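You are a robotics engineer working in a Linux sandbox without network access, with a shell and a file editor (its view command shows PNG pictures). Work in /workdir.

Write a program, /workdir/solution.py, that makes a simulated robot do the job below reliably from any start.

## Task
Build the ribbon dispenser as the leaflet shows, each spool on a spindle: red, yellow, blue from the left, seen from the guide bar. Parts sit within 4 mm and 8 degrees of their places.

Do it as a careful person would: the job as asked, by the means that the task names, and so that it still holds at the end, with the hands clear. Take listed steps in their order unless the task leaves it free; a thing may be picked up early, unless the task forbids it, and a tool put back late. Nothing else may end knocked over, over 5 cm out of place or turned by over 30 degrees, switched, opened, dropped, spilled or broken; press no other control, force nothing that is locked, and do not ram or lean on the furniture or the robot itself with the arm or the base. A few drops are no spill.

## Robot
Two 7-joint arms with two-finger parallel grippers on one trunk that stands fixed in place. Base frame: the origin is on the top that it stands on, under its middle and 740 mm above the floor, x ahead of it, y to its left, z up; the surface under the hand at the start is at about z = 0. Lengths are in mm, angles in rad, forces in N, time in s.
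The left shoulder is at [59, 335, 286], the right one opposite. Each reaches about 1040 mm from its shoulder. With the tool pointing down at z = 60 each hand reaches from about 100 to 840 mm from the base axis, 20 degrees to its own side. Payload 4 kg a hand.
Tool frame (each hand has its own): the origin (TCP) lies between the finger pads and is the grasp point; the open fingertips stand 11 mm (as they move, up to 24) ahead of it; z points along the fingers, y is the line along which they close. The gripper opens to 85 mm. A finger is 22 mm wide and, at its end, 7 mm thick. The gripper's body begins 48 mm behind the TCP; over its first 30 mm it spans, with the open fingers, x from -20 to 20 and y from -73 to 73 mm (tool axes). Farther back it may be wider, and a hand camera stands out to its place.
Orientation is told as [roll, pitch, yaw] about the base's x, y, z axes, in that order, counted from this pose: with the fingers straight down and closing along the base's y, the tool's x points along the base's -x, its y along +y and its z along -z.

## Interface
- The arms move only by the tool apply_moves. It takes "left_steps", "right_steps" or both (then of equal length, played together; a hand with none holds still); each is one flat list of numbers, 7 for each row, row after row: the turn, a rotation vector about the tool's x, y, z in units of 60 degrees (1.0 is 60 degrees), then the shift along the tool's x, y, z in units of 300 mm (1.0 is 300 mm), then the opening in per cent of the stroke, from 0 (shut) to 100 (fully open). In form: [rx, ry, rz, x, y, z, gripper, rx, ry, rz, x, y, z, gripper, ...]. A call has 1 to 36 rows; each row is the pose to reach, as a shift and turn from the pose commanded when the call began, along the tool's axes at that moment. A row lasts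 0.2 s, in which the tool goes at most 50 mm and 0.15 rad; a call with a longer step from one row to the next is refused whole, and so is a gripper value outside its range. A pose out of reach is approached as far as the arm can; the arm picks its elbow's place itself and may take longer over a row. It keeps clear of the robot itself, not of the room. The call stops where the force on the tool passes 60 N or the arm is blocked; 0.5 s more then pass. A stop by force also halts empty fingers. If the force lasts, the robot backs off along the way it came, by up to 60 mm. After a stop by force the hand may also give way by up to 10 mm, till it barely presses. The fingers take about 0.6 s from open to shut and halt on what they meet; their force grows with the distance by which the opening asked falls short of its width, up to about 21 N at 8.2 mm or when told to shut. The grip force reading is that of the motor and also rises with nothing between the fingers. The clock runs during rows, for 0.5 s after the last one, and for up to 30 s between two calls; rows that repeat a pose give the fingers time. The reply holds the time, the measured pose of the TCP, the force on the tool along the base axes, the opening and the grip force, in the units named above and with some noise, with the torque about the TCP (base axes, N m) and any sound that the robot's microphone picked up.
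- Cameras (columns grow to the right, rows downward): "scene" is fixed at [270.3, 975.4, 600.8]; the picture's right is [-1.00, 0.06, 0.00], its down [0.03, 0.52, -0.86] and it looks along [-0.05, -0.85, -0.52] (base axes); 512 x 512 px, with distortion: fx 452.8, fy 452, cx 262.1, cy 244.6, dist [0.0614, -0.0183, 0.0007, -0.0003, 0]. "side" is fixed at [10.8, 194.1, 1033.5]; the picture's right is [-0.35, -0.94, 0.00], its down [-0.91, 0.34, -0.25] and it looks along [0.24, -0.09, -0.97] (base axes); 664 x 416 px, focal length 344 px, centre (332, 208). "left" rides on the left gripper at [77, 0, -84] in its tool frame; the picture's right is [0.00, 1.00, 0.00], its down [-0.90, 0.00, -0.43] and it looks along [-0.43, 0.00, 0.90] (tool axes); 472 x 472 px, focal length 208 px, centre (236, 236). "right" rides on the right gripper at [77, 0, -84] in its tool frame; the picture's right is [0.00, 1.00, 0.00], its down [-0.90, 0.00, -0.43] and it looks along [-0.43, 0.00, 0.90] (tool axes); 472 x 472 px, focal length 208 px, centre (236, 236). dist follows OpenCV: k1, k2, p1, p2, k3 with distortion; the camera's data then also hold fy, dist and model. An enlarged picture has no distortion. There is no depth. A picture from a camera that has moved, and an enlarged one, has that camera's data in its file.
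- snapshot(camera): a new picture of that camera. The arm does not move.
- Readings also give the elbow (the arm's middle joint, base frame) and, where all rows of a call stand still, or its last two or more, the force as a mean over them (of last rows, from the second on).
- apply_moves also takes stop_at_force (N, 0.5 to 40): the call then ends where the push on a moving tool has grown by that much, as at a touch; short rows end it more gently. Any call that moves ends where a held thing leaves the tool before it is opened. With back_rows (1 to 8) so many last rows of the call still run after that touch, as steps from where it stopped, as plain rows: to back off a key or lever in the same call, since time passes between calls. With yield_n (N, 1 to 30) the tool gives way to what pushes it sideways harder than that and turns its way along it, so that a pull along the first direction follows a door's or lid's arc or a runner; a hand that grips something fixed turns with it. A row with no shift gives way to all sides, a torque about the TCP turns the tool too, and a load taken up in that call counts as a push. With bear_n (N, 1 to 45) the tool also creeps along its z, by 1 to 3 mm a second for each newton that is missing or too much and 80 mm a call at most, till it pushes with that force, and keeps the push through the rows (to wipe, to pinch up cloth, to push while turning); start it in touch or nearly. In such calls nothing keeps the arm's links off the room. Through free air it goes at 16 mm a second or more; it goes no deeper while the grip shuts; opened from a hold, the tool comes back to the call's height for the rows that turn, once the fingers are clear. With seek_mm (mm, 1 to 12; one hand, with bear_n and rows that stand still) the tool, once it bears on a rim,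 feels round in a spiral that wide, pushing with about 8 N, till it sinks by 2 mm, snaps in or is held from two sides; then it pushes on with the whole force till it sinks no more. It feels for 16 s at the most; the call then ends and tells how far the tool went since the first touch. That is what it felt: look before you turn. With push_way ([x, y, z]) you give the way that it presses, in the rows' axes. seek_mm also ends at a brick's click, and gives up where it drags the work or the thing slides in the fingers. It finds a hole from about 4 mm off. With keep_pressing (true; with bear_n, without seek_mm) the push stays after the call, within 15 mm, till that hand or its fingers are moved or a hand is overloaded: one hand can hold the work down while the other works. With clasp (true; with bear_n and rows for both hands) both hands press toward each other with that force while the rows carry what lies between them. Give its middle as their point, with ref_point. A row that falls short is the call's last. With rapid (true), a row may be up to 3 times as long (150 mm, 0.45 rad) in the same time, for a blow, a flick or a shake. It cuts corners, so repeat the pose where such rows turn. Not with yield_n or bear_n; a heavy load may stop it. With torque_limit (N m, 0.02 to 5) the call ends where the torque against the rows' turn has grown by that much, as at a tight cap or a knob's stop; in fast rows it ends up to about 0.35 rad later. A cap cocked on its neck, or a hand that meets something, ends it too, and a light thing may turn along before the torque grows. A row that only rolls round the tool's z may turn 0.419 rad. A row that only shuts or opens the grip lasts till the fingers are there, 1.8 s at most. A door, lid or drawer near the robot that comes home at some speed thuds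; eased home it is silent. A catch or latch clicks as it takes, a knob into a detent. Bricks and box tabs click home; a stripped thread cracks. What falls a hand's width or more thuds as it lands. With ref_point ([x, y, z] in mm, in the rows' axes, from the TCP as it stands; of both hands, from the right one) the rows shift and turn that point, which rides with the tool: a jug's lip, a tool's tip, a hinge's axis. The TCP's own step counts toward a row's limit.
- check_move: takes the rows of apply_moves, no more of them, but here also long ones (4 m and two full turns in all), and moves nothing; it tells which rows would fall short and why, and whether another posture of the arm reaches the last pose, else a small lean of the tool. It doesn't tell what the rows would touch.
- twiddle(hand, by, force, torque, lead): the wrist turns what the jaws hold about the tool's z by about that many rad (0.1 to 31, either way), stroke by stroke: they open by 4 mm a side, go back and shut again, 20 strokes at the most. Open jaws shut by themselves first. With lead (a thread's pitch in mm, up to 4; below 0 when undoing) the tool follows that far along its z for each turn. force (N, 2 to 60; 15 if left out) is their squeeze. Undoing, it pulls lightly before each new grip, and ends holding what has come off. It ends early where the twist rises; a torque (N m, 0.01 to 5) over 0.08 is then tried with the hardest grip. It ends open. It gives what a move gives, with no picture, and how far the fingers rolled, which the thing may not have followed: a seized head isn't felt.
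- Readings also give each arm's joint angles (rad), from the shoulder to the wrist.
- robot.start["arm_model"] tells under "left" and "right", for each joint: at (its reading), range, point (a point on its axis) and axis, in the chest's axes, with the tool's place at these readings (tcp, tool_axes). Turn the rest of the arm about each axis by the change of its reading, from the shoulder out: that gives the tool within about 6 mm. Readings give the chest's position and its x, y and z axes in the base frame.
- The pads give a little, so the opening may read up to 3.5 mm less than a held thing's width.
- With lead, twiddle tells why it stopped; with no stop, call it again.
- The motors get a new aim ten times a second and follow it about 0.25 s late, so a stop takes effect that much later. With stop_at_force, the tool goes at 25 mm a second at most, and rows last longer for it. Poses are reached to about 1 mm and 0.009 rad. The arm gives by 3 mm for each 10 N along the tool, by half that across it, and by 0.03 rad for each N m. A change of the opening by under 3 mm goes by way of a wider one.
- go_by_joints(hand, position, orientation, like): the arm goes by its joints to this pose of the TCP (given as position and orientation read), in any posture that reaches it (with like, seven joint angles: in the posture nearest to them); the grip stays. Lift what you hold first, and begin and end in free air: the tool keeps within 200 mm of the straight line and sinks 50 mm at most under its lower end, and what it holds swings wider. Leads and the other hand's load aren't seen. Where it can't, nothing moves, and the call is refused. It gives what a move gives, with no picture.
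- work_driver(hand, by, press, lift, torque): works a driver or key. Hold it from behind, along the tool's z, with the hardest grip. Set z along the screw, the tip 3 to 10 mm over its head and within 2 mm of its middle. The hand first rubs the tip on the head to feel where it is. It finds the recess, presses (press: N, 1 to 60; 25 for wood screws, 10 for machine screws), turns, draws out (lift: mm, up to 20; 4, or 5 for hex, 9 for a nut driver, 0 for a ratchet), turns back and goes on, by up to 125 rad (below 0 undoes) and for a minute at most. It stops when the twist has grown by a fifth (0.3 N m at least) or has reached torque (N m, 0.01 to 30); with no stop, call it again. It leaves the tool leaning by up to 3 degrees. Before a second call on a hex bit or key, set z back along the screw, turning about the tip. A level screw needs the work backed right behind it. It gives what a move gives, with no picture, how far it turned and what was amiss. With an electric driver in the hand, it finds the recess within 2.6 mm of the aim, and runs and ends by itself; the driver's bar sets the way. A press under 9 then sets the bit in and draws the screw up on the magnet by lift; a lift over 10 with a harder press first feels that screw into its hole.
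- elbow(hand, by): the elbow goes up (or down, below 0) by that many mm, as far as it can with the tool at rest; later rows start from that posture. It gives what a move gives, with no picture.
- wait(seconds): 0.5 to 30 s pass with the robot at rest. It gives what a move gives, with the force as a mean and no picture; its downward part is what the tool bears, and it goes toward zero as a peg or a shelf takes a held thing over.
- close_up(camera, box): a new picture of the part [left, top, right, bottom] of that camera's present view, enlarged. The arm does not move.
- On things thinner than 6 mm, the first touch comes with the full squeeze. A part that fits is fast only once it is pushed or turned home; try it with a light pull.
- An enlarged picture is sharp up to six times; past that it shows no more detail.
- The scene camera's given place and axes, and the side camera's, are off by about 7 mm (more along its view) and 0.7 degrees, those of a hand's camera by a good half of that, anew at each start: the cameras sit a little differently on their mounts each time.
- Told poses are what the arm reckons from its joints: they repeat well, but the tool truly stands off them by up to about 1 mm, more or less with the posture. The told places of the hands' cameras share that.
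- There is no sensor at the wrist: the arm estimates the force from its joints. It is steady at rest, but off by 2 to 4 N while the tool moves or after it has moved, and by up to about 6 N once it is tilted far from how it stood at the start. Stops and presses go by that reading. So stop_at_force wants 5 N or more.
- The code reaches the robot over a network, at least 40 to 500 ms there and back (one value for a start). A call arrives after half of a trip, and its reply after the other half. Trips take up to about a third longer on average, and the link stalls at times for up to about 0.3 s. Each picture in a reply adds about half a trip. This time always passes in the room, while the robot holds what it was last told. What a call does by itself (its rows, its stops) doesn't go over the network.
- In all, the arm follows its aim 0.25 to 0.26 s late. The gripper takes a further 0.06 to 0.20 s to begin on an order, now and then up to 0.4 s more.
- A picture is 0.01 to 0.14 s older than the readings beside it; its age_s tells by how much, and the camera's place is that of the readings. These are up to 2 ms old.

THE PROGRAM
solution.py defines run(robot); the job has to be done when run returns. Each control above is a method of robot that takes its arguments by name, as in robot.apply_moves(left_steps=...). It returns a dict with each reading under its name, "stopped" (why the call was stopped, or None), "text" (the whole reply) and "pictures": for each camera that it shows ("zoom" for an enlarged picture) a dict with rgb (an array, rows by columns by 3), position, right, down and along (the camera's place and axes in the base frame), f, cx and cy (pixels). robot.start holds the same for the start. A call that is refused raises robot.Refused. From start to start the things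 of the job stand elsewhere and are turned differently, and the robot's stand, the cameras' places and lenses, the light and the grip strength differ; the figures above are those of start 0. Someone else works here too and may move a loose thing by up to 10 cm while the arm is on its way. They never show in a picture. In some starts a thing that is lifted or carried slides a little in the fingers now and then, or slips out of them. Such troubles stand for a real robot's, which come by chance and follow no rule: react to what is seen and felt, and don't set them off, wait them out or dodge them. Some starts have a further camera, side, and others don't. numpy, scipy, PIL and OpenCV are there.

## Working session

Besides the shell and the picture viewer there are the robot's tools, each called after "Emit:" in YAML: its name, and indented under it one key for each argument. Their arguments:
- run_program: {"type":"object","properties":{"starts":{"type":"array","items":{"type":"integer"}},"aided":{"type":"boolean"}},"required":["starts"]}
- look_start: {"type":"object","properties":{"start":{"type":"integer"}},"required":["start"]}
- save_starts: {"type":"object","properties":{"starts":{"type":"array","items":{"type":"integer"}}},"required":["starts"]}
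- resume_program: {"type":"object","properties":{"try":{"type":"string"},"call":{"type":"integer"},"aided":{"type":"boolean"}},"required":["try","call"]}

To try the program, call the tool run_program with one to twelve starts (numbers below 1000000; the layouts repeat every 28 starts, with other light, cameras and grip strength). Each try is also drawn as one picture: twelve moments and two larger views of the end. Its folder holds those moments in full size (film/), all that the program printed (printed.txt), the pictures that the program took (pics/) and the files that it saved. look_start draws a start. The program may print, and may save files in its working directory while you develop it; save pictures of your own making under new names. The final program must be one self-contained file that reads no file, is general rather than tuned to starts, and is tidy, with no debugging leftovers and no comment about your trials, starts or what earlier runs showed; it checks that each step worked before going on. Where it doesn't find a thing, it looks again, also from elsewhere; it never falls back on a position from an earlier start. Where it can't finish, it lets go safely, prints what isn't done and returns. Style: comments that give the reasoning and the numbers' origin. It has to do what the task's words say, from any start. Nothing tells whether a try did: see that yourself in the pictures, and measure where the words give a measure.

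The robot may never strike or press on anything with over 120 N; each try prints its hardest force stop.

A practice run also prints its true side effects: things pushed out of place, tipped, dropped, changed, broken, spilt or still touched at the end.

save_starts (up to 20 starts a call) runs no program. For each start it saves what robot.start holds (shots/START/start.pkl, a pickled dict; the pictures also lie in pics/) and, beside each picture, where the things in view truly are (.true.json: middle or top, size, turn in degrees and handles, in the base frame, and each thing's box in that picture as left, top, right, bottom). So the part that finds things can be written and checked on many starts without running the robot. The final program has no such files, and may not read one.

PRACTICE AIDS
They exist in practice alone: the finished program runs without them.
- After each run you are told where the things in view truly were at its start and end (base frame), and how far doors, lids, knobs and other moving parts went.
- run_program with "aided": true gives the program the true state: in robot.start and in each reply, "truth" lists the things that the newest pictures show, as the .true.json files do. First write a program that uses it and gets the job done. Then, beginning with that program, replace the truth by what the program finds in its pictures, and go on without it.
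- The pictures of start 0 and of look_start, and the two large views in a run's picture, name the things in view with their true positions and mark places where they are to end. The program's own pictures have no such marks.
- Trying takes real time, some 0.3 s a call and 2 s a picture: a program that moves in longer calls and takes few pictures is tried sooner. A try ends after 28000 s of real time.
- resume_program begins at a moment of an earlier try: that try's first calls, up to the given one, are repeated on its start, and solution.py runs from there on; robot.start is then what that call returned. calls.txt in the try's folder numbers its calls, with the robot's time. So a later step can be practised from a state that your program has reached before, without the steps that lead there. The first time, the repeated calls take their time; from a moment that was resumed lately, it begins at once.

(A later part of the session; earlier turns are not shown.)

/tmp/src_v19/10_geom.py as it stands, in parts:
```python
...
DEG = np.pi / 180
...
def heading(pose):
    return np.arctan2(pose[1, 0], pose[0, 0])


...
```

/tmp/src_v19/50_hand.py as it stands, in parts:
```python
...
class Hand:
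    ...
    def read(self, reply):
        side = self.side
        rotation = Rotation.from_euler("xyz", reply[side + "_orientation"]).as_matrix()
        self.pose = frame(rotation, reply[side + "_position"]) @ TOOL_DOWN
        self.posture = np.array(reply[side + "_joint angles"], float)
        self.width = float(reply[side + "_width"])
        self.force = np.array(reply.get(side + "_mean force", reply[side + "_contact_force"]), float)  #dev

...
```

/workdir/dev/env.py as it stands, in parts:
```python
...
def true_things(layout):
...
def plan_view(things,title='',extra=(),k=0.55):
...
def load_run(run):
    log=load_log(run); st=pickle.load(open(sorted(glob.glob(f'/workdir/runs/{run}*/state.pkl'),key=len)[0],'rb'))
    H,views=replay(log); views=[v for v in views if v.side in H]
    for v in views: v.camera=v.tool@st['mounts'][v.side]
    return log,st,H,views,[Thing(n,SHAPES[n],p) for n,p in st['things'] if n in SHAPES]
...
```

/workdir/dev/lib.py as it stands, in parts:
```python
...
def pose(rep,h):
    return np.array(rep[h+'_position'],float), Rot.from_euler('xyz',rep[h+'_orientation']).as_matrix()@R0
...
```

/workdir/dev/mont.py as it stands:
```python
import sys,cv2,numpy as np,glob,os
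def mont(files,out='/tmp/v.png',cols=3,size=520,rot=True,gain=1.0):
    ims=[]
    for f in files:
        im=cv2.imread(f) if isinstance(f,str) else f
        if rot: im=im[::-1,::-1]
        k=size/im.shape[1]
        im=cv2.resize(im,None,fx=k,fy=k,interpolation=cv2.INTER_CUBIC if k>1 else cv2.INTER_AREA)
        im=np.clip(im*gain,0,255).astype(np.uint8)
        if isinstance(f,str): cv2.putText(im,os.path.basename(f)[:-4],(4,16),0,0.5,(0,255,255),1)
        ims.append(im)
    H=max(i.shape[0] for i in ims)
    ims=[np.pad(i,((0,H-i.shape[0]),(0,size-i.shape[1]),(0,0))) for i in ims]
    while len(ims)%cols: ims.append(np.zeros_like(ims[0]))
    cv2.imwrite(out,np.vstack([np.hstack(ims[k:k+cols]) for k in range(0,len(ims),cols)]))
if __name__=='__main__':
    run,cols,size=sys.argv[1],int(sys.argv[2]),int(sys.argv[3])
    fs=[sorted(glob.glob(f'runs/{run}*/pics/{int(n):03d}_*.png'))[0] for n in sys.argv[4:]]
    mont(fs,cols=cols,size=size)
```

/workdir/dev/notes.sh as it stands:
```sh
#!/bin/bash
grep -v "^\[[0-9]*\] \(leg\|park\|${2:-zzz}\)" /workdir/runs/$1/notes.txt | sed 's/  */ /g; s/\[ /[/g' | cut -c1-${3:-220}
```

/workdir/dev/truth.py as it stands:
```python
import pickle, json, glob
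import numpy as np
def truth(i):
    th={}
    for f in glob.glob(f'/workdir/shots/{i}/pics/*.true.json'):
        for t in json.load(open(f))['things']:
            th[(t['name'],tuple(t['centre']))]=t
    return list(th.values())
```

Emit:
run_program:
  starts: [280,283,286,287,291,293,307,288,289,290,298,304]

```text
start 280: the program ran to its end; ended at 615 s after 333 calls; force stops 0; side effects: none; picture: runs/020_start280/film.png
truly, at the start (base frame, mm): dispenser base middle [359.0, 312.0, 11.0], turned -42.0 degrees; dispenser cheek middle [216.0, 195.0, 37.0], turned -146.0 degrees; dispenser cheek middle [123.0, 62.0, 37.0], turned 58.0 degrees; dispenser cheek middle [87.0, 186.0, 37.0], turned -104.0 degrees; dispenser cheek middle [84.0, -106.0, 37.0], turned -103.0 degrees; spool spindle middle [235.0, -71.0, 20.0], turned 135.0 degrees; red ribbon spool middle [525.0, 353.0, 38.0], turned 132.0 degrees; spool spindle middle [266.0, -102.0, 20.0], turned -44.0 degrees; yellow ribbon spool middle [584.0, 288.0, 38.0], turned 132.0 degrees; spool spindle middle [299.0, -134.0, 20.0], turned 136.0 degrees; blue ribbon spool middle [465.0, 417.0, 38.0], turned 132.0 degrees; guide bar middle [356.0, 78.0, 10.0], turned 74.0 degrees; leaflet middle [556.0, 25.0, 133.0], turned -131.0 degrees; spool rest middle [523.0, 354.0, 8.0], turned -138.0 degrees; spindle rest middle [267.0, -102.0, 10.0], turned -135.0 degrees
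truly, at the end (base frame, mm): dispenser base middle [359.0, 312.0, 11.0], turned -42.0 degrees; dispenser cheek middle [412.0, 263.0, 47.0], turned 138.0 degrees; dispenser cheek middle [306.0, 360.0, 47.0], turned 138.0 degrees; dispenser cheek middle [377.0, 295.0, 47.0], turned 138.0 degrees; dispenser cheek middle [341.0, 328.0, 47.0], turned 138.0 degrees; spool spindle middle [315.0, 335.0, 68.0], turned 48.0 degrees; red ribbon spool middle [386.0, 270.0, 67.0], turned -131.0 degrees; spool spindle middle [351.0, 302.0, 68.0], turned 48.0 degrees; yellow ribbon spool middle [351.0, 302.0, 67.0], turned 48.0 degrees; spool spindle middle [387.0, 270.0, 68.0], turned 49.0 degrees; blue ribbon spool middle [316.0, 334.0, 67.0], turned -132.0 degrees; guide bar middle [380.0, 335.0, 52.0], turned 138.0 degrees; spool rest middle [523.0, 354.0, 8.0], turned -138.0 degrees; leaflet middle [556.0, 25.0, 133.0], turned -131.0 degrees
The dispenser is built.
real s 662 cpu 59

start 283: the program ran to its end; ended at 488 s after 149 calls; force stops 0; side effects: none; picture: runs/020_start283/film.png
truly, at the start (base frame, mm): dispenser base middle [316.0, 54.0, 11.0], turned 166.0 degrees; dispenser cheek middle [172.0, 15.0, 37.0], turned -162.0 degrees; dispenser cheek middle [101.0, 147.0, 37.0], turned -36.0 degrees; dispenser cheek middle [90.0, 38.0, 37.0], turned 155.0 degrees; dispenser cheek middle [27.0, 152.0, 37.0], turned 174.0 degrees; spool spindle middle [170.0, -71.0, 20.0], turned 109.0 degrees; red ribbon spool middle [553.0, 61.0, 38.0], turned 116.0 degrees; spool spindle middle [185.0, -113.0, 20.0], turned -70.0 degrees; yellow ribbon spool middle [591.0, -18.0, 38.0], turned 116.0 degrees; spool spindle middle [200.0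, -156.0, 20.0], turned 110.0 degrees; blue ribbon spool middle [514.0, 140.0, 38.0], turned 116.0 degrees; guide bar middle [343.0, -142.0, 10.0], turned -27.0 degrees; leaflet middle [450.0, -334.0, 133.0], turned -177.0 degrees; spool rest middle [552.0, 63.0, 8.0], turned -154.0 degrees; spindle rest middle [185.0, -113.0, 10.0], turned -161.0 degrees
truly, at the end (base frame, mm): dispenser base middle [316.0, 54.0, 11.0], turned 166.0 degrees; dispenser cheek middle [386.0, 37.0, 47.0], turned 166.0 degrees; dispenser cheek middle [339.0, 49.0, 47.0], turned 167.0 degrees; dispenser cheek middle [90.0, 38.0, 37.0], turned 155.0 degrees; dispenser cheek middle [292.0, 60.0, 47.0], turned 166.0 degrees; spool spindle middle [170.0, -71.0, 20.0], turned 109.0 degrees; red ribbon spool middle [553.0, 61.0, 38.0], turned 116.0 degrees; spool spindle middle [185.0, -113.0, 20.0], turned -70.0 degrees; yellow ribbon spool middle [591.0, -18.0, 38.0], turned 116.0 degrees; spool spindle middle [200.0, -156.0, 20.0], turned 110.0 degrees; blue ribbon spool middle [514.0, 140.0, 38.0], turned 116.0 degrees; guide bar middle [343.0, -142.0, 10.0], turned -27.0 degrees; spindle rest middle [185.0, -113.0, 10.0], turned -161.0 degrees
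Trouble: the cheek is not where it should be.
Trouble: the cheek is not where it should be.
Trouble: the cheek is not where it should be.
Not finished, as no hand can bring the cheek to its place; not in place: 1 of the cheeks, the red spool, the yellow spool, the blue spool, the bar.
real s 865 cpu 393

start 286: the program ran to its end; ended at 846 s after 401 calls; force stops 0; side effects: none; picture: runs/020_start286/film.png
truly, at the start (base frame, mm): dispenser base middle [415.0, 25.0, 11.0], turned 2.0 degrees; dispenser cheek middle [239.0, -6.0, 37.0], turned 169.0 degrees; dispenser cheek middle [227.0, 125.0, 37.0], turned -26.0 degrees; dispenser cheek middle [111.0, 160.0, 37.0], turned 157.0 degrees; dispenser cheek middle [-8.0, 170.0, 37.0], turned 162.0 degrees; spool spindle middle [172.0, -74.0, 20.0], turned 59.0 degrees; red ribbon spool middle [610.0, 17.0, 38.0], turned 96.0 degrees; spool spindle middle [150.0, -112.0, 20.0], turned -119.0 degrees; yellow ribbon spool middle [619.0, -70.0, 38.0], turned 96.0 degrees; spool spindle middle [126.0, -152.0, 20.0], turned 60.0 degrees; blue ribbon spool middle [602.0, 105.0, 38.0], turned 96.0 degrees; guide bar middle [382.0, -157.0, 10.0], turned -155.0 degrees; leaflet middle [435.0, -330.0, 133.0], turned 176.0 degrees; spool rest middle [610.0, 20.0, 8.0], turned -174.0 degrees; spindle rest middle [149.0, -113.0, 10.0], turned 149.0 degrees
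truly, at the end (base frame, mm): dispenser base middle [415.0, 25.0, 11.0], turned 2.0 degrees; dispenser cheek middle [391.0, 23.0, 47.0], turned 2.0 degrees; dispenser cheek middle [343.0, 22.0, 47.0], turned 2.0 degrees; dispenser cheek middle [439.0, 25.0, 47.0], turned 2.0 degrees; dispenser cheek middle [487.0, 27.0, 47.0], turned 2.0 degrees; spool spindle middle [366.0, 35.0, 68.0], turned 92.0 degrees; red ribbon spool middle [367.0, 35.0, 67.0], turned 92.0 degrees; spool spindle middle [414.0, 36.0, 68.0], turned 92.0 degrees; yellow ribbon spool middle [414.0, 36.0, 67.0], turned 92.0 degrees; spool spindle middle [463.0, 38.0, 68.0], turned -88.0 degrees; blue ribbon spool middle [463.0, 38.0, 67.0], turned -88.0 degrees; guide bar middle [417.0, -6.0, 52.0], turned -178.0 degrees; spool rest middle [610.0, 19.0, 8.0], turned -174.0 degrees; spindle rest middle [148.0, -115.0, 10.0], turned 149.0 degrees; leaflet middle [435.0, -330.0, 133.0], turned 176.0 degrees
Trouble: the red spool has slid in the fingers.
Trouble: the left arm on its way: the bar has left the fingers.
The dispenser is built.
real s 823 cpu 75

start 287: the program ran to its end; ended at 861 s after 367 calls; force stops 0; side effects: none; picture: runs/020_start287/film.png
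truly, at the start (base frame, mm): dispenser base middle [254.0, -6.0, 11.0], turned 56.0 degrees; dispenser cheek middle [128.0, -212.0, 37.0], turned -100.0 degrees; dispenser cheek middle [141.0, -160.0, 37.0], turned 69.0 degrees; dispenser cheek middle [215.0, -289.0, 37.0], turned -110.0 degrees; dispenser cheek middle [367.0, -414.0, 37.0], turned -117.0 degrees; spool spindle middle [337.0, -250.0, 20.0], turned 160.0 degrees; red ribbon spool middle [239.0, 228.0, 38.0], turned -157.0 degrees; spool spindle middle [378.0, -265.0, 20.0], turned -19.0 degrees; yellow ribbon spool middle [320.0, 262.0, 38.0], turned -157.0 degrees; spool spindle middle [422.0, -281.0, 20.0], turned 161.0 degrees; blue ribbon spool middle [158.0, 194.0, 38.0], turned -157.0 degrees; guide bar middle [417.0, -121.0, 10.0], turned -104.0 degrees; leaflet middle [626.0, -14.0, 133.0], turned -93.0 degrees; spindle rest middle [379.0, -265.0, 10.0], turned -110.0 degrees; bow carton middle [660.0, -480.0, 55.0], turned -98.0 degrees
truly, at the end (base frame, mm): dispenser base middle [254.0, -6.0, 11.0], turned 56.0 degrees; dispenser cheek middle [240.0, -27.0, 47.0], turned 56.0 degrees; dispenser cheek middle [267.0, 13.0, 47.0], turned 56.0 degrees; dispenser cheek middle [214.0, -66.0, 47.0], turned 56.0 degrees; dispenser cheek middle [294.0, 53.0, 47.0], turned 56.0 degrees; spool spindle middle [270.0, 40.0, 68.0], turned 146.0 degrees; red ribbon spool middle [217.0, -39.0, 67.0], turned -34.0 degrees; spool spindle middle [243.0, 0.0, 68.0], turned -34.0 degrees; yellow ribbon spool middle [244.0, 0.0, 67.0], turned -34.0 degrees; spool spindle middle [217.0, -40.0, 68.0], turned 146.0 degrees; blue ribbon spool middle [270.0, 40.0, 67.0], turned -34.0 degrees; guide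 bar middle [280.0, -24.0, 52.0], turned 56.0 degrees; spool rest middle [238.0, 227.0, 8.0], turned -67.0 degrees; spindle rest middle [378.0, -265.0, 10.0], turned -110.0 degrees; leaflet middle [626.0, -14.0, 133.0], turned -93.0 degrees
Trouble: the left arm on its way: the cheek has left the fingers.
Trouble: the spindle has slid in the fingers.
Trouble: the yellow spool has slid in the fingers.
The dispenser is built.
real s 797 cpu 66

start 291: the program ran to its end; ended at 851 s after 444 calls; force stops 0; side effects: none; picture: runs/020_start291/film.png
truly, at the start (base frame, mm): dispenser base middle [245.0, 229.0, 11.0], turned 177.0 degrees; dispenser cheek middle [126.0, 47.0, 37.0], turned -98.0 degrees; dispenser cheek middle [235.0, -32.0, 37.0], turned 106.0 degrees; dispenser cheek middle [122.0, -116.0, 37.0], turned -124.0 degrees; dispenser cheek middle [260.0, -130.0, 37.0], turned -103.0 degrees; spool spindle middle [341.0, -81.0, 20.0], turned -175.0 degrees; red ribbon spool middle [256.0, 389.0, 38.0], turned 178.0 degrees; spool spindle middle [384.0, -76.0, 20.0], turned 7.0 degrees; yellow ribbon spool middle [344.0, 386.0, 38.0], turned 178.0 degrees; spool spindle middle [430.0, -72.0, 20.0], turned -174.0 degrees; blue ribbon spool middle [168.0, 392.0, 38.0], turned 178.0 degrees; guide bar middle [436.0, 144.0, 10.0], turned 77.0 degrees; spindle rest middle [385.0, -76.0, 10.0], turned -84.0 degrees; ribbon carton middle [660.0, 600.0, 40.0], turned -87.0 degrees; leaflet middle [618.0, 236.0, 133.0], turned -95.0 degrees; spool rest middle [254.0, 389.0, 8.0], turned -92.0 degrees
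truly, at the end (base frame, mm): dispenser base middle [245.0, 229.0, 11.0], turned 177.0 degrees; dispenser cheek middle [268.0, 228.0, 47.0], turned 177.0 degrees; dispenser cheek middle [221.0, 230.0, 47.0], turned 177.0 degrees; dispenser cheek middle [316.0, 226.0, 47.0], turned 177.0 degrees; dispenser cheek middle [173.0, 233.0, 47.0], turned 177.0 degrees; spool spindle middle [292.0, 215.0, 68.0], turned -93.0 degrees; red ribbon spool middle [292.0, 215.0, 67.0], turned -93.0 degrees; spool spindle middle [244.0, 217.0, 68.0], turned 87.0 degrees; yellow ribbon spool middle [244.0, 217.0, 67.0], turned 87.0 degrees; spool spindle middle [196.0, 220.0, 68.0], turned 87.0 degrees; blue ribbon spool middle [196.0, 220.0, 67.0], turned 87.0 degrees; guide bar middle [246.0, 260.0, 52.0], turned -3.0 degrees; spool rest middle [254.0, 389.0, 8.0], turned -92.0 degrees; leaflet middle [618.0, 236.0, 133.0], turned -95.0 degrees; spindle rest middle [385.0, -76.0, 10.0], turned -84.0 degrees
Trouble: drawing back: the cheek has left the fingers.
Trouble: drawing back: the blue spool has left the fingers.
Trouble: the right arm on its way: the bar has left the fingers.
The dispenser is built.
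real s 891 cpu 100

start 293: the program ran to its end; ended at 891 s after 324 calls; force stops 0; side effects: none; picture: runs/020_start293/film.png
truly, at the start (base frame, mm): dispenser base middle [263.0, 144.0, 11.0], turned 92.0 degrees; dispenser cheek middle [297.0, -14.0, 37.0], turned -80.0 degrees; dispenser cheek middle [245.0, -87.0, 37.0], turned 100.0 degrees; dispenser cheek middle [148.0, -156.0, 37.0], turned -106.0 degrees; dispenser cheek middle [375.0, -149.0, 37.0], turned -71.0 degrees; spool spindle middle [445.0, -85.0, 20.0], turned -148.0 degrees; red ribbon spool middle [347.0, 388.0, 38.0], turned -159.0 degrees; spool spindle middle [482.0, -62.0, 20.0], turned 33.0 degrees; yellow ribbon spool middle [429.0, 420.0, 38.0], turned -159.0 degrees; spool spindle middle [521.0, -37.0, 20.0], turned -147.0 degrees; blue ribbon spool middle [265.0, 356.0, 38.0], turned -159.0 degrees; guide bar middle [402.0, 97.0, 10.0], turned 72.0 degrees; spool rest middle [345.0, 387.0, 8.0], turned -69.0 degrees; spindle rest middle [483.0, -62.0, 10.0], turned -58.0 degrees; leaflet middle [604.0, 218.0, 133.0], turned -92.0 degrees; ribbon carton middle [660.0, 600.0, 40.0], turned -87.0 degrees
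truly, at the end (base frame, mm): dispenser base middle [263.0, 144.0, 11.0], turned 92.0 degrees; dispenser cheek middle [264.0, 120.0, 47.0], turned 92.0 degrees; dispenser cheek middle [704.0, -132.0, 7.0], turned 46.0 degrees; dispenser cheek middle [262.0, 167.0, 47.0], turned 92.0 degrees; dispenser cheek middle [266.0, 72.0, 47.0], turned 93.0 degrees; spool spindle middle [445.0, -85.0, 20.0], turned -148.0 degrees; red ribbon spool middle [347.0, 388.0, 38.0], turned -159.0 degrees; spool spindle middle [482.0, -62.0, 20.0], turned 33.0 degrees; yellow ribbon spool middle [429.0, 420.0, 38.0], turned -159.0 degrees; spool spindle middle [521.0, -37.0, 20.0], turned -147.0 degrees; blue ribbon spool middle [265.0, 356.0, 38.0], turned -159.0 degrees; guide bar middle [402.0, 97.0, 10.0], turned 72.0 degrees; bow carton middle [661.0, -280.0, 55.0], turned -99.0 degrees; spindle rest middle [483.0, -62.0, 10.0], turned -58.0 degrees; leaflet middle [604.0, 218.0, 133.0], turned -92.0 degrees
Trouble: the cheek has slid in the fingers.
Trouble: coming down: the cheek has left the fingers.
Trouble: coming down: the cheek has left the fingers.
Trouble: the left arm on its way: refused: it found no way there; nothing moved.
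Trouble: the left arm on its way: refused: it found no way there; nothing moved.
Trouble: the left arm on its way: refused: it found no way there; nothing moved.
Trouble: the left arm on its way: refused: it found no way there; nothing moved.
Trouble: the left arm on its way: the cheek has left the fingers.
Trouble: the left arm on its way: the cheek has left the fingers.
Trouble: the cheek is not where it should be.
Trouble: the cheek is not where it should be.
Trouble: the cheek is not where it should be.
Not finished, as no hand can bring the cheek to its place; not in place: 1 of the cheeks, the red spool, the yellow spool, the blue spool, the bar.
real s 975 cpu 247

start 307: the program ran to its end; ended at 594 s after 325 calls; force stops 0; side effects: none; picture: runs/020_start307/film.png
truly, at the start (base frame, mm): dispenser base middle [408.0, 150.0, 11.0], turned 141.0 degrees; dispenser cheek middle [235.0, 180.0, 37.0], turned 169.0 degrees; dispenser cheek middle [120.0, -67.0, 37.0], turned -17.0 degrees; dispenser cheek middle [138.0, 62.0, 37.0], turned 155.0 degrees; dispenser cheek middle [68.0, 134.0, 37.0], turned 174.0 degrees; spool spindle middle [214.0, -23.0, 20.0], turned 94.0 degrees; red ribbon spool middle [631.0, 36.0, 38.0], turned 76.0 degrees; spool spindle middle [217.0, -66.0, 20.0], turned -84.0 degrees; yellow ribbon spool middle [610.0, -50.0, 38.0], turned 76.0 degrees; spool spindle middle [221.0, -112.0, 20.0], turned 96.0 degrees; blue ribbon spool middle [652.0, 121.0, 38.0], turned 76.0 degrees; guide bar middle [278.0, -96.0, 10.0], turned 94.0 degrees; leaflet middle [399.0, -314.0, 133.0], turned -177.0 degrees; spool rest middle [632.0, 38.0, 8.0], turned 166.0 degrees; spindle rest middle [217.0,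 -67.0, 10.0], turned -175.0 degrees
truly, at the end (base frame, mm): dispenser base middle [408.0, 150.0, 11.0], turned 141.0 degrees; dispenser cheek middle [464.0, 105.0, 47.0], turned 141.0 degrees; dispenser cheek middle [352.0, 195.0, 47.0], turned 141.0 degrees; dispenser cheek middle [389.0, 165.0, 47.0], turned 141.0 degrees; dispenser cheek middle [426.0, 135.0, 47.0], turned 141.0 degrees; spool spindle middle [437.0, 111.0, 68.0], turned 51.0 degrees; red ribbon spool middle [438.0, 111.0, 67.0], turned 51.0 degrees; spool spindle middle [400.0, 140.0, 68.0], turned 51.0 degrees; yellow ribbon spool middle [400.0, 140.0, 67.0], turned 52.0 degrees; spool spindle middle [362.0, 171.0, 68.0], turned 51.0 degrees; blue ribbon spool middle [363.0, 171.0, 67.0], turned 51.0 degrees; guide bar middle [427.0, 175.0, 52.0], turned 141.0 degrees; spool rest middle [632.0, 37.0, 8.0], turned 166.0 degrees; spindle rest middle [217.0, -66.0, 10.0], turned -176.0 degrees
The dispenser is built.
real s 630 cpu 55

start 288: the program ran to its end; ended at 587 s after 327 calls; force stops 0; side effects: none; picture: runs/020_start288/film.png
truly, at the start (base frame, mm): dispenser base middle [333.0, 64.0, 11.0], turned 111.0 degrees; dispenser cheek middle [189.0, 135.0, 37.0], turned 163.0 degrees; dispenser cheek middle [104.0, 150.0, 37.0], turned 21.0 degrees; dispenser cheek middle [193.0, 28.0, 37.0], turned -143.0 degrees; dispenser cheek middle [34.0, 179.0, 37.0], turned 161.0 degrees; spool spindle middle [171.0, -95.0, 20.0], turned 70.0 degrees; red ribbon spool middle [607.0, 32.0, 38.0], turned 120.0 degrees; spool spindle middle [156.0, -136.0, 20.0], turned -109.0 degrees; yellow ribbon spool middle [651.0, -44.0, 38.0], turned 120.0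 degrees; spool spindle middle [140.0, -180.0, 20.0], turned 71.0 degrees; blue ribbon spool middle [564.0, 109.0, 38.0], turned 120.0 degrees; guide bar middle [325.0, -134.0, 10.0], turned 166.0 degrees; leaflet middle [460.0, -316.0, 133.0], turned 175.0 degrees; spool rest middle [606.0, 34.0, 8.0], turned -150.0 degrees; spindle rest middle [156.0, -137.0, 10.0], turned 160.0 degrees
truly, at the end (base frame, mm): dispenser base middle [333.0, 64.0, 11.0], turned 111.0 degrees; dispenser cheek middle [341.0, 42.0, 47.0], turned 111.0 degrees; dispenser cheek middle [324.0, 86.0, 47.0], turned 110.0 degrees; dispenser cheek middle [359.0, -4.0, 47.0], turned 111.0 degrees; dispenser cheek middle [308.0, 132.0, 47.0], turned 111.0 degrees; spool spindle middle [339.0, 14.0, 68.0], turned -159.0 degrees; red ribbon spool middle [339.0, 15.0, 67.0], turned -159.0 degrees; spool spindle middle [305.0, 105.0, 68.0], turned -160.0 degrees; yellow ribbon spool middle [321.0, 60.0, 67.0], turned -159.0 degrees; spool spindle middle [321.0, 60.0, 68.0], turned 21.0 degrees; blue ribbon spool middle [305.0, 105.0, 67.0], turned -160.0 degrees; guide bar middle [362.0, 75.0, 52.0], turned -69.0 degrees; spindle rest middle [155.0, -138.0, 10.0], turned 160.0 degrees; spool rest middle [606.0, 34.0, 8.0], turned -150.0 degrees; leaflet middle [460.0, -316.0, 133.0], turned 175.0 degrees
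The dispenser is built.
real s 631 cpu 56

start 289: the program ran to its end; ended at 683 s after 329 calls; force stops 0; side effects: none; picture: runs/020_start289/film.png
truly, at the start (base frame, mm): dispenser base middle [231.0, 242.0, 11.0], turned 42.0 degrees; dispenser cheek middle [198.0, 6.0, 37.0], turned -79.0 degrees; dispenser cheek middle [306.0, 17.0, 37.0], turned 73.0 degrees; dispenser cheek middle [281.0, -98.0, 37.0], turned -91.0 degrees; dispenser cheek middle [165.0, -93.0, 37.0], turned -106.0 degrees; spool spindle middle [327.0, -44.0, 20.0], turned -175.0 degrees; red ribbon spool middle [289.0, 406.0, 38.0], turned -180.0 degrees; spool spindle middle [370.0, -40.0, 20.0], turned 7.0 degrees; yellow ribbon spool middle [377.0, 406.0, 38.0], turned -180.0 degrees; spool spindle middle [416.0, -35.0, 20.0], turned -173.0 degrees; blue ribbon spool middle [201.0, 405.0, 38.0], turned -180.0 degrees; guide bar middle [430.0, 123.0, 10.0], turned 94.0 degrees; spindle rest middle [371.0, -40.0, 10.0], turned -84.0 degrees; ribbon carton middle [610.0, 650.0, 40.0], turned -87.0 degrees; leaflet middle [577.0, 265.0, 133.0], turned -88.0 degrees; spool rest middle [287.0, 406.0, 8.0], turned -90.0 degrees
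truly, at the end (base frame, mm): dispenser base middle [231.0, 242.0, 11.0], turned 42.0 degrees; dispenser cheek middle [284.0, 291.0, 47.0], turned -138.0 degrees; dispenser cheek middle [249.0, 258.0, 47.0], turned -138.0 degrees; dispenser cheek middle [177.0, 194.0, 47.0], turned -138.0 degrees; dispenser cheek middle [213.0, 226.0, 47.0], turned -138.0 degrees; spool spindle middle [203.0, 202.0, 68.0], turned 132.0 degrees; red ribbon spool middle [275.0, 265.0, 67.0], turned 132.0 degrees; spool spindle middle [240.0, 233.0, 68.0], turned 132.0 degrees; yellow ribbon spool middle [240.0, 233.0, 67.0], turned 132.0 degrees; spool spindle middle [274.0, 265.0, 68.0], turned 132.0 degrees; blue ribbon spool middle [203.0, 202.0, 67.0], turned -48.0 degrees; guide bar middle [210.0, 265.0, 52.0], turned 42.0 degrees; spool rest middle [287.0, 406.0, 8.0], turned -90.0 degrees; leaflet middle [577.0, 265.0, 133.0], turned -88.0 degrees; spindle rest middle [370.0, -40.0, 10.0], turned -84.0 degrees
The dispenser is built.
real s 691 cpu 60

start 290: the program ran to its end; ended at 689 s after 339 calls; force stops 0; side effects: none; picture: runs/020_start290/film.png
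truly, at the start (base frame, mm): dispenser base middle [184.0, 169.0, 11.0], turned -10.0 degrees; dispenser cheek middle [180.0, 30.0, 37.0], turned -51.0 degrees; dispenser cheek middle [142.0, -50.0, 37.0], turned 86.0 degrees; dispenser cheek middle [212.0, -98.0, 37.0], turned -108.0 degrees; dispenser cheek middle [101.0, -125.0, 37.0], turned -64.0 degrees; spool spindle middle [290.0, -30.0, 20.0], turned -161.0 degrees; red ribbon spool middle [222.0, 482.0, 38.0], turned -160.0 degrees; spool spindle middle [331.0, -16.0, 20.0], turned 21.0 degrees; yellow ribbon spool middle [304.0, 512.0, 38.0], turned -160.0 degrees; spool spindle middle [374.0, 0.0, 20.0], turned -160.0 degrees; blue ribbon spool middle [139.0, 451.0, 38.0], turned -160.0 degrees; guide bar middle [358.0, 131.0, 10.0], turned 100.0 degrees; ribbon carton middle [610.0, 650.0, 40.0], turned -87.0 degrees; spindle rest middle [331.0, -15.0, 10.0], turned -71.0 degrees; leaflet middle [535.0, 292.0, 133.0], turned -94.0 degrees; spool rest middle [220.0, 481.0, 8.0], turned -70.0 degrees
truly, at the end (base frame, mm): dispenser base middle [184.0, 169.0, 11.0], turned -10.0 degrees; dispenser cheek middle [160.0, 174.0, 47.0], turned 170.0 degrees; dispenser cheek middle [113.0, 182.0, 47.0], turned 170.0 degrees; dispenser cheek middle [207.0, 166.0, 47.0], turned 170.0 degrees; dispenser cheek middle [255.0, 157.0, 47.0], turned 170.0 degrees; spool spindle middle [229.0, 149.0, 68.0], turned 80.0 degrees; red ribbon spool middle [229.0, 149.0, 67.0], turned 80.0 degrees; spool spindle middle [182.0, 157.0, 68.0], turned 80.0 degrees; yellow ribbon spool middle [182.0, 157.0, 67.0], turned 80.0 degrees; spool spindle middle [134.0, 167.0, 68.0], turned 80.0 degrees; blue ribbon spool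 middle [135.0, 166.0, 67.0], turned 80.0 degrees; guide bar middle [189.0, 200.0, 52.0], turned -10.0 degrees; spindle rest middle [332.0, -15.0, 10.0], turned -71.0 degrees; spool rest middle [220.0, 481.0, 8.0], turned -70.0 degrees; leaflet middle [535.0, 292.0, 133.0], turned -94.0 degrees
The dispenser is built.
real s 737 cpu 73

start 298: the program ran to its end; ended at 753 s after 334 calls; force stops 0; side effects: none; picture: runs/020_start298/film.png
truly, at the start (base frame, mm): dispenser base middle [276.0, 38.0, 11.0], turned 25.0 degrees; dispenser cheek middle [168.0, -143.0, 37.0], turned -105.0 degrees; dispenser cheek middle [144.0, -195.0, 37.0], turned 76.0 degrees; dispenser cheek middle [380.0, -211.0, 37.0], turned -123.0 degrees; dispenser cheek middle [235.0, -331.0, 37.0], turned -108.0 degrees; spool spindle middle [360.0, -125.0, 20.0], turned 170.0 degrees; red ribbon spool middle [266.0, 212.0, 38.0], turned -173.0 degrees; spool spindle middle [403.0, -133.0, 20.0], turned -9.0 degrees; yellow ribbon spool middle [354.0, 222.0, 38.0], turned -173.0 degrees; spool spindle middle [449.0, -140.0, 20.0], turned 171.0 degrees; blue ribbon spool middle [179.0, 201.0, 38.0], turned -173.0 degrees; guide bar middle [418.0, 89.0, 10.0], turned 94.0 degrees; spindle rest middle [404.0, -133.0, 10.0], turned -100.0 degrees; bow carton middle [660.0, -380.0, 55.0], turned -98.0 degrees; leaflet middle [591.0, 53.0, 133.0], turned -91.0 degrees; spool rest middle [264.0, 212.0, 8.0], turned -83.0 degrees
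truly, at the end (base frame, mm): dispenser base middle [276.0, 38.0, 11.0], turned 25.0 degrees; dispenser cheek middle [298.0, 48.0, 47.0], turned -155.0 degrees; dispenser cheek middle [254.0, 28.0, 47.0], turned -155.0 degrees; dispenser cheek middle [341.0, 68.0, 47.0], turned -155.0 degrees; dispenser cheek middle [211.0, 7.0, 47.0], turned -155.0 degrees; spool spindle middle [325.0, 48.0, 68.0], turned -65.0 degrees; red ribbon spool middle [324.0, 47.0, 67.0], turned -65.0 degrees; spool spindle middle [280.0, 27.0, 68.0], turned -65.0 degrees; yellow ribbon spool middle [281.0, 27.0, 67.0], turned -65.0 degrees; spool spindle middle [238.0, 7.0, 68.0], turned -65.0 degrees; blue ribbon spool middle [237.0, 6.0, 67.0], turned 115.0 degrees; guide bar middle [264.0, 66.0, 52.0], turned 25.0 degrees; spool rest middle [264.0, 211.0, 8.0], turned -83.0 degrees; spindle rest middle [404.0, -133.0, 10.0], turned -100.0 degrees; leaflet middle [591.0, 53.0, 133.0], turned -91.0 degrees
The dispenser is built.
real s 715 cpu 57

start 304: the program ran to its end; ended at 759 s after 407 calls; force stops 0; side effects: none; picture: runs/020_start304/film.png
truly, at the start (base frame, mm): dispenser base middle [218.0, 96.0, 11.0], turned 89.0 degrees; dispenser cheek middle [140.0, -133.0, 37.0], turned -71.0 degrees; dispenser cheek middle [251.0, -98.0, 37.0], turned 74.0 degrees; dispenser cheek middle [372.0, -273.0, 37.0], turned -104.0 degrees; dispenser cheek middle [121.0, -210.0, 37.0], turned -51.0 degrees; spool spindle middle [352.0, -212.0, 20.0], turned -153.0 degrees; red ribbon spool middle [344.0, 315.0, 38.0], turned -174.0 degrees; spool spindle middle [391.0, -192.0, 20.0], turned 29.0 degrees; yellow ribbon spool middle [432.0, 325.0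, 38.0], turned -174.0 degrees; spool spindle middle [432.0, -171.0, 20.0], turned -152.0 degrees; blue ribbon spool middle [257.0, 306.0, 38.0], turned -174.0 degrees; guide bar middle [396.0, 157.0, 10.0], turned 2.0 degrees; spindle rest middle [391.0, -192.0, 10.0], turned -63.0 degrees; bow carton middle [660.0, -380.0, 55.0], turned -98.0 degrees; leaflet middle [611.0, 53.0, 133.0], turned -92.0 degrees; spool rest middle [342.0, 315.0, 8.0], turned -84.0 degrees
truly, at the end (base frame, mm): dispenser base middle [219.0, 97.0, 11.0], turned 89.0 degrees; dispenser cheek middle [219.0, 121.0, 47.0], turned 89.0 degrees; dispenser cheek middle [218.0, 25.0, 47.0], turned 89.0 degrees; dispenser cheek middle [220.0, 169.0, 47.0], turned 89.0 degrees; dispenser cheek middle [218.0, 73.0, 47.0], turned 89.0 degrees; spool spindle middle [206.0, 49.0, 68.0], turned -1.0 degrees; red ribbon spool middle [206.0, 50.0, 67.0], turned 179.0 degrees; spool spindle middle [207.0, 98.0, 68.0], turned 179.0 degrees; yellow ribbon spool middle [207.0, 97.0, 67.0], turned 179.0 degrees; spool spindle middle [208.0, 145.0, 68.0], turned 179.0 degrees; blue ribbon spool middle [208.0, 145.0, 67.0], turned 179.0 degrees; guide bar middle [250.0, 97.0, 52.0], turned 89.0 degrees; spool rest middle [342.0, 315.0, 8.0], turned -84.0 degrees; spindle rest middle [391.0, -192.0, 10.0], turned -62.0 degrees; leaflet middle [611.0, 53.0, 133.0], turned -92.0 degrees
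Trouble: the cheek has slid in the fingers.
Trouble: drawing back: the bar has left the fingers.
The dispenser is built.
real s 763 cpu 72
```

```bash
cd /workdir; bash dev/notes.sh 020_start283 'calibrate\|measure\|load' 200 | cut -c1-170| head -60; python3 - <<'E'
exec(open('/workdir/dev/env.py').read())
for t in true_things(3): print(t.name,t.pose[:3,3],heading(t.pose)/DEG)
log,st,H,views,things=load_run('020_start283')
for t in things: print('B',t.name,t.pose[:3,3],heading(t.pose)/DEG)
print(st['fence'], st['parks'], [h.arm.shoulder for h in H.values()])
cv2.imwrite('/tmp/v.png',np.hstack([plan_view(true_things(3),'3'),plan_view(things,'283')]))
E
```

```text
[15] find leaflet [443.03 -335.57 -1.06 -177.56] [(0.77, 0.87, 498), (0.77, 0.87, 500), (0.77, 0.87, 498)]
[15] find base [313.91 57.57 -0.31 166.4 ] [(1.1, 0.82, 1072), (0.48, 0.42, 1227), (0.43, 0.46, 1176)]
[35] leaflet [448.55 -332.64 2.54 -177.42] [(1.37, 0.88, 764), (0.76, 0.87, 760), (0.76, 0.87, 758)]
[35] find red spool [552.64 60.85 37.77 25.52] [(0.6, 0.89, 1625), (0.6, 0.89, 1626), (0.6, 0.89, 1626)]
[35] find yellow spool [590.95 -18.17 38.21 26.5 ] [(0.68, 0.89, 1126), (0.68, 0.89, 1129), (0.68, 0.89, 1128)]
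[35] find blue spool [514.66 140.24 37.79 25.5 ] [(0.39, 0.89, 1533), (0.39, 0.89, 1534), (0.39, 0.89, 1534)]
[35] find spool rest [551.77 62.96 0.09 -154.39] [(0.92, 0.91, 2666), (0.75, 0.71, 2587), (0.67, 0.67, 3015)]
[35] find spindle rest [184.59 -113. 0.3 -160.92] [(0.97, 0.84, 1569), (0.62, 0.42, 410), (0.56, 0.44, 186)]
[35] find bar [343.03 -141.69 9.67 153.13] [(1.08, 0.97, 898), (0.46, 0.71, 182), (0.41, 0.66, 38)]
[35] find cheek [171.69 15.3 0.37 -162.03] [(1.08, 0.92, 1029), (0.89, 0.91, 618), (0.87, 0.84, 275)]
[35] find cheek [101.47 147.43 0.07 -36. ] [(0.89, 0.91, 618), (0.83, 0.9, 663), (0.87, 0.84, 275)]
[35] find cheek [27.1 152.62 0.12 174.69] [(0.91, 0.93, 234), (0.83, 0.9, 663), (0.75, 0.55, 652)]
[35] find cheek [90.37 38.38 0.38 155.08] [(0.83, 0.9, 663), (0.75, 0.55, 652), (0.74, 0.41, 623)]
[35] front 11.31
[35] front 11.45
[35] take cheek right 0. 0.03 0.
[42] width 14.1 [-0.52 -0.04 -0.2 0. 0. -0. ]
[53] lower None [-0.43 -0.52 0.6 ] [0.3 -0.4 0.6]
[58] seated cheek 0.87 269 [0.03 -0.33 0.19 -3.11 -1.31 0.89]
[58] take cheek right 0.22 0.07 0.
[65] width 14.1 [0.04 -0.13 -0.31 0. -0. 0. ]
[76] lower None [0.24 -0.54 0.39] [-0.2 -1.8 2. ]
[81] seated cheek 0.88 206 [-0.01 -0.03 0.06 -5.43 0.09 2.17]
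[81] take cheek right 0.71 5.92 0.
[88] width 14.1 [0.42 -0.23 -0.47 -0. -0. -0. ]
[99] lower None [-0.22 -0.14 0.46] [0.3 -1.8 0.4]
[104] seated cheek 0.85 214 [-0.05 -0.05 0.14 0.67 -1.12 0.2 ]
[104] TROUBLE the cheek is not where it should be
[111] review base 0.94 1197
[111] review spindle rest 0.95 401
[111] locate cheek [((1.29, 0.82, 269), [90.0, 38.0, 0.0]), ((1.21, 0.82, 270), [90.0, 38.0, 0.0]), ((1.14, 0.65, 182), [74.0, 10.0, 42.0]), ((1.18, 0.55, 268), [92.0, 43
[120] verify cheek 0.87 1262 [89.72 37.8 0.83] [-0.11 -0.15 0.39 -0.36 3.01 12.36]
[120] TROUBLE the cheek is not where it should be
[126] review base 0.95 1192
[126] review spindle rest 0.94 387
[126] locate cheek [((1.3, 0.85, 271), [90.0, 38.0, 1.0]), ((1.21, 0.85, 268), [90.0, 38.0, 0.0]), ((1.14, 0.63, 171), [71.0, 1.0, 42.0]), ((1.11, 0.66, 142), [100.0, 68.
[135] verify cheek 0.86 1257 [89.57 37.73 0.83] [-0.12 -0.36 -0.08 -0.78 1.83 6.99]
[135] TROUBLE the cheek is not where it should be
[141] review base 0.94 1191
[141] review spindle rest 0.94 396
[141] locate cheek [((1.29, 0.85, 272), [89.0, 38.0, 1.0]), ((1.21, 0.85, 271), [90.0, 38.0, 0.0]), ((1.14, 0.66, 186), [74.0, 10.0, 42.0]), ((1.16, 0.58, 267), [92.0, 43
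[150] verify cheek 0.87 1253 [89.56 37.65 0.5 ] [0.12 -0.21 -0.35 0.31 -0.05 8.24]
[150] END no hand can bring the cheek to its place
base [316.  54.   0.] 166.0
cheek [172.  15.   0.] -162.0
cheek [101. 147.   0.] -36.0
cheek [90. 38.  0.] 155.0
cheek [ 27. 152.   0.] 174.0
spindle [170. -71.  20.] -161.0
red spool [553.  61.  38.] -153.99999999999997
spindle [ 185. -113.   20.] 20.000000000000004
yellow spool [591. -18.  38.] -153.99999999999997
spindle [ 200. -156.   20.] -160.00000000000003
blue spool [514. 140.  38.] -153.99999999999997
bar [ 343. -142.   10.] -26.999999999999993
leaflet [ 450. -334.    0.] -177.0
spool rest [552.  63.   0.] -154.0
spindle rest [ 185. -113.    0.] -161.0
B base [314.7   54.14  -0.11] 166.43549281541317
B leaflet [ 448.55 -332.64    2.54] -177.4178659143797
B red spool [552.64  60.85  37.77] 25.5199919684073
B yellow spool [590.95 -18.17  38.21] 26.50200834770863
B blue spool [514.66 140.24  37.79] 25.501629301179133
B spool rest [551.77  62.96   0.09] -154.38860477158107
B spindle rest [ 184.59 -113.      0.3 ] -160.91873003289516
B bar [ 343.03 -141.69    9.67] 153.1296212357502
B spindle [169.97 -70.48  20.38] -160.91873003289516
B spindle [ 184.68 -113.01   20.3 ] -160.91873003289516
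B spindle [ 199.39 -155.53   20.22] -160.91873003289516
B cheek [89.56 37.65  0.5 ] 154.69080886666578
[[   -1.      -0.01  -248.36]
 [    1.      -0.04  -978.41]
 [    0.93    -0.37 -1003.68]
 [    0.07    -1.    -463.18]
 [    0.37    -0.93  -634.02]
 [   -1.       0.03  -253.37]
 [   -0.83     0.55  -296.39]
 [   -0.11    -0.99  -435.33]
 [    1.       0.06  -996.19]
 [    0.       1.    -429.8 ]
 [    0.06     1.    -440.71]
 [   -0.8     -0.61  -373.68]
 [   -0.58    -0.81  -390.03]
 [    0.26     0.97  -610.79]
 [    0.87     0.49 -1030.48]] {'left': array([ 0.35, -0.1 ,  0.  ,  0.82,  0.  ,  1.95,  0.  ]), 'right': array([ 0.35, -0.1 ,  0.  ,  0.82,  0.  ,  1.95,  0.  ])} [array([ 60.2, 329.8, 285.8]), array([  60.2, -330.2,  285.8])]
```

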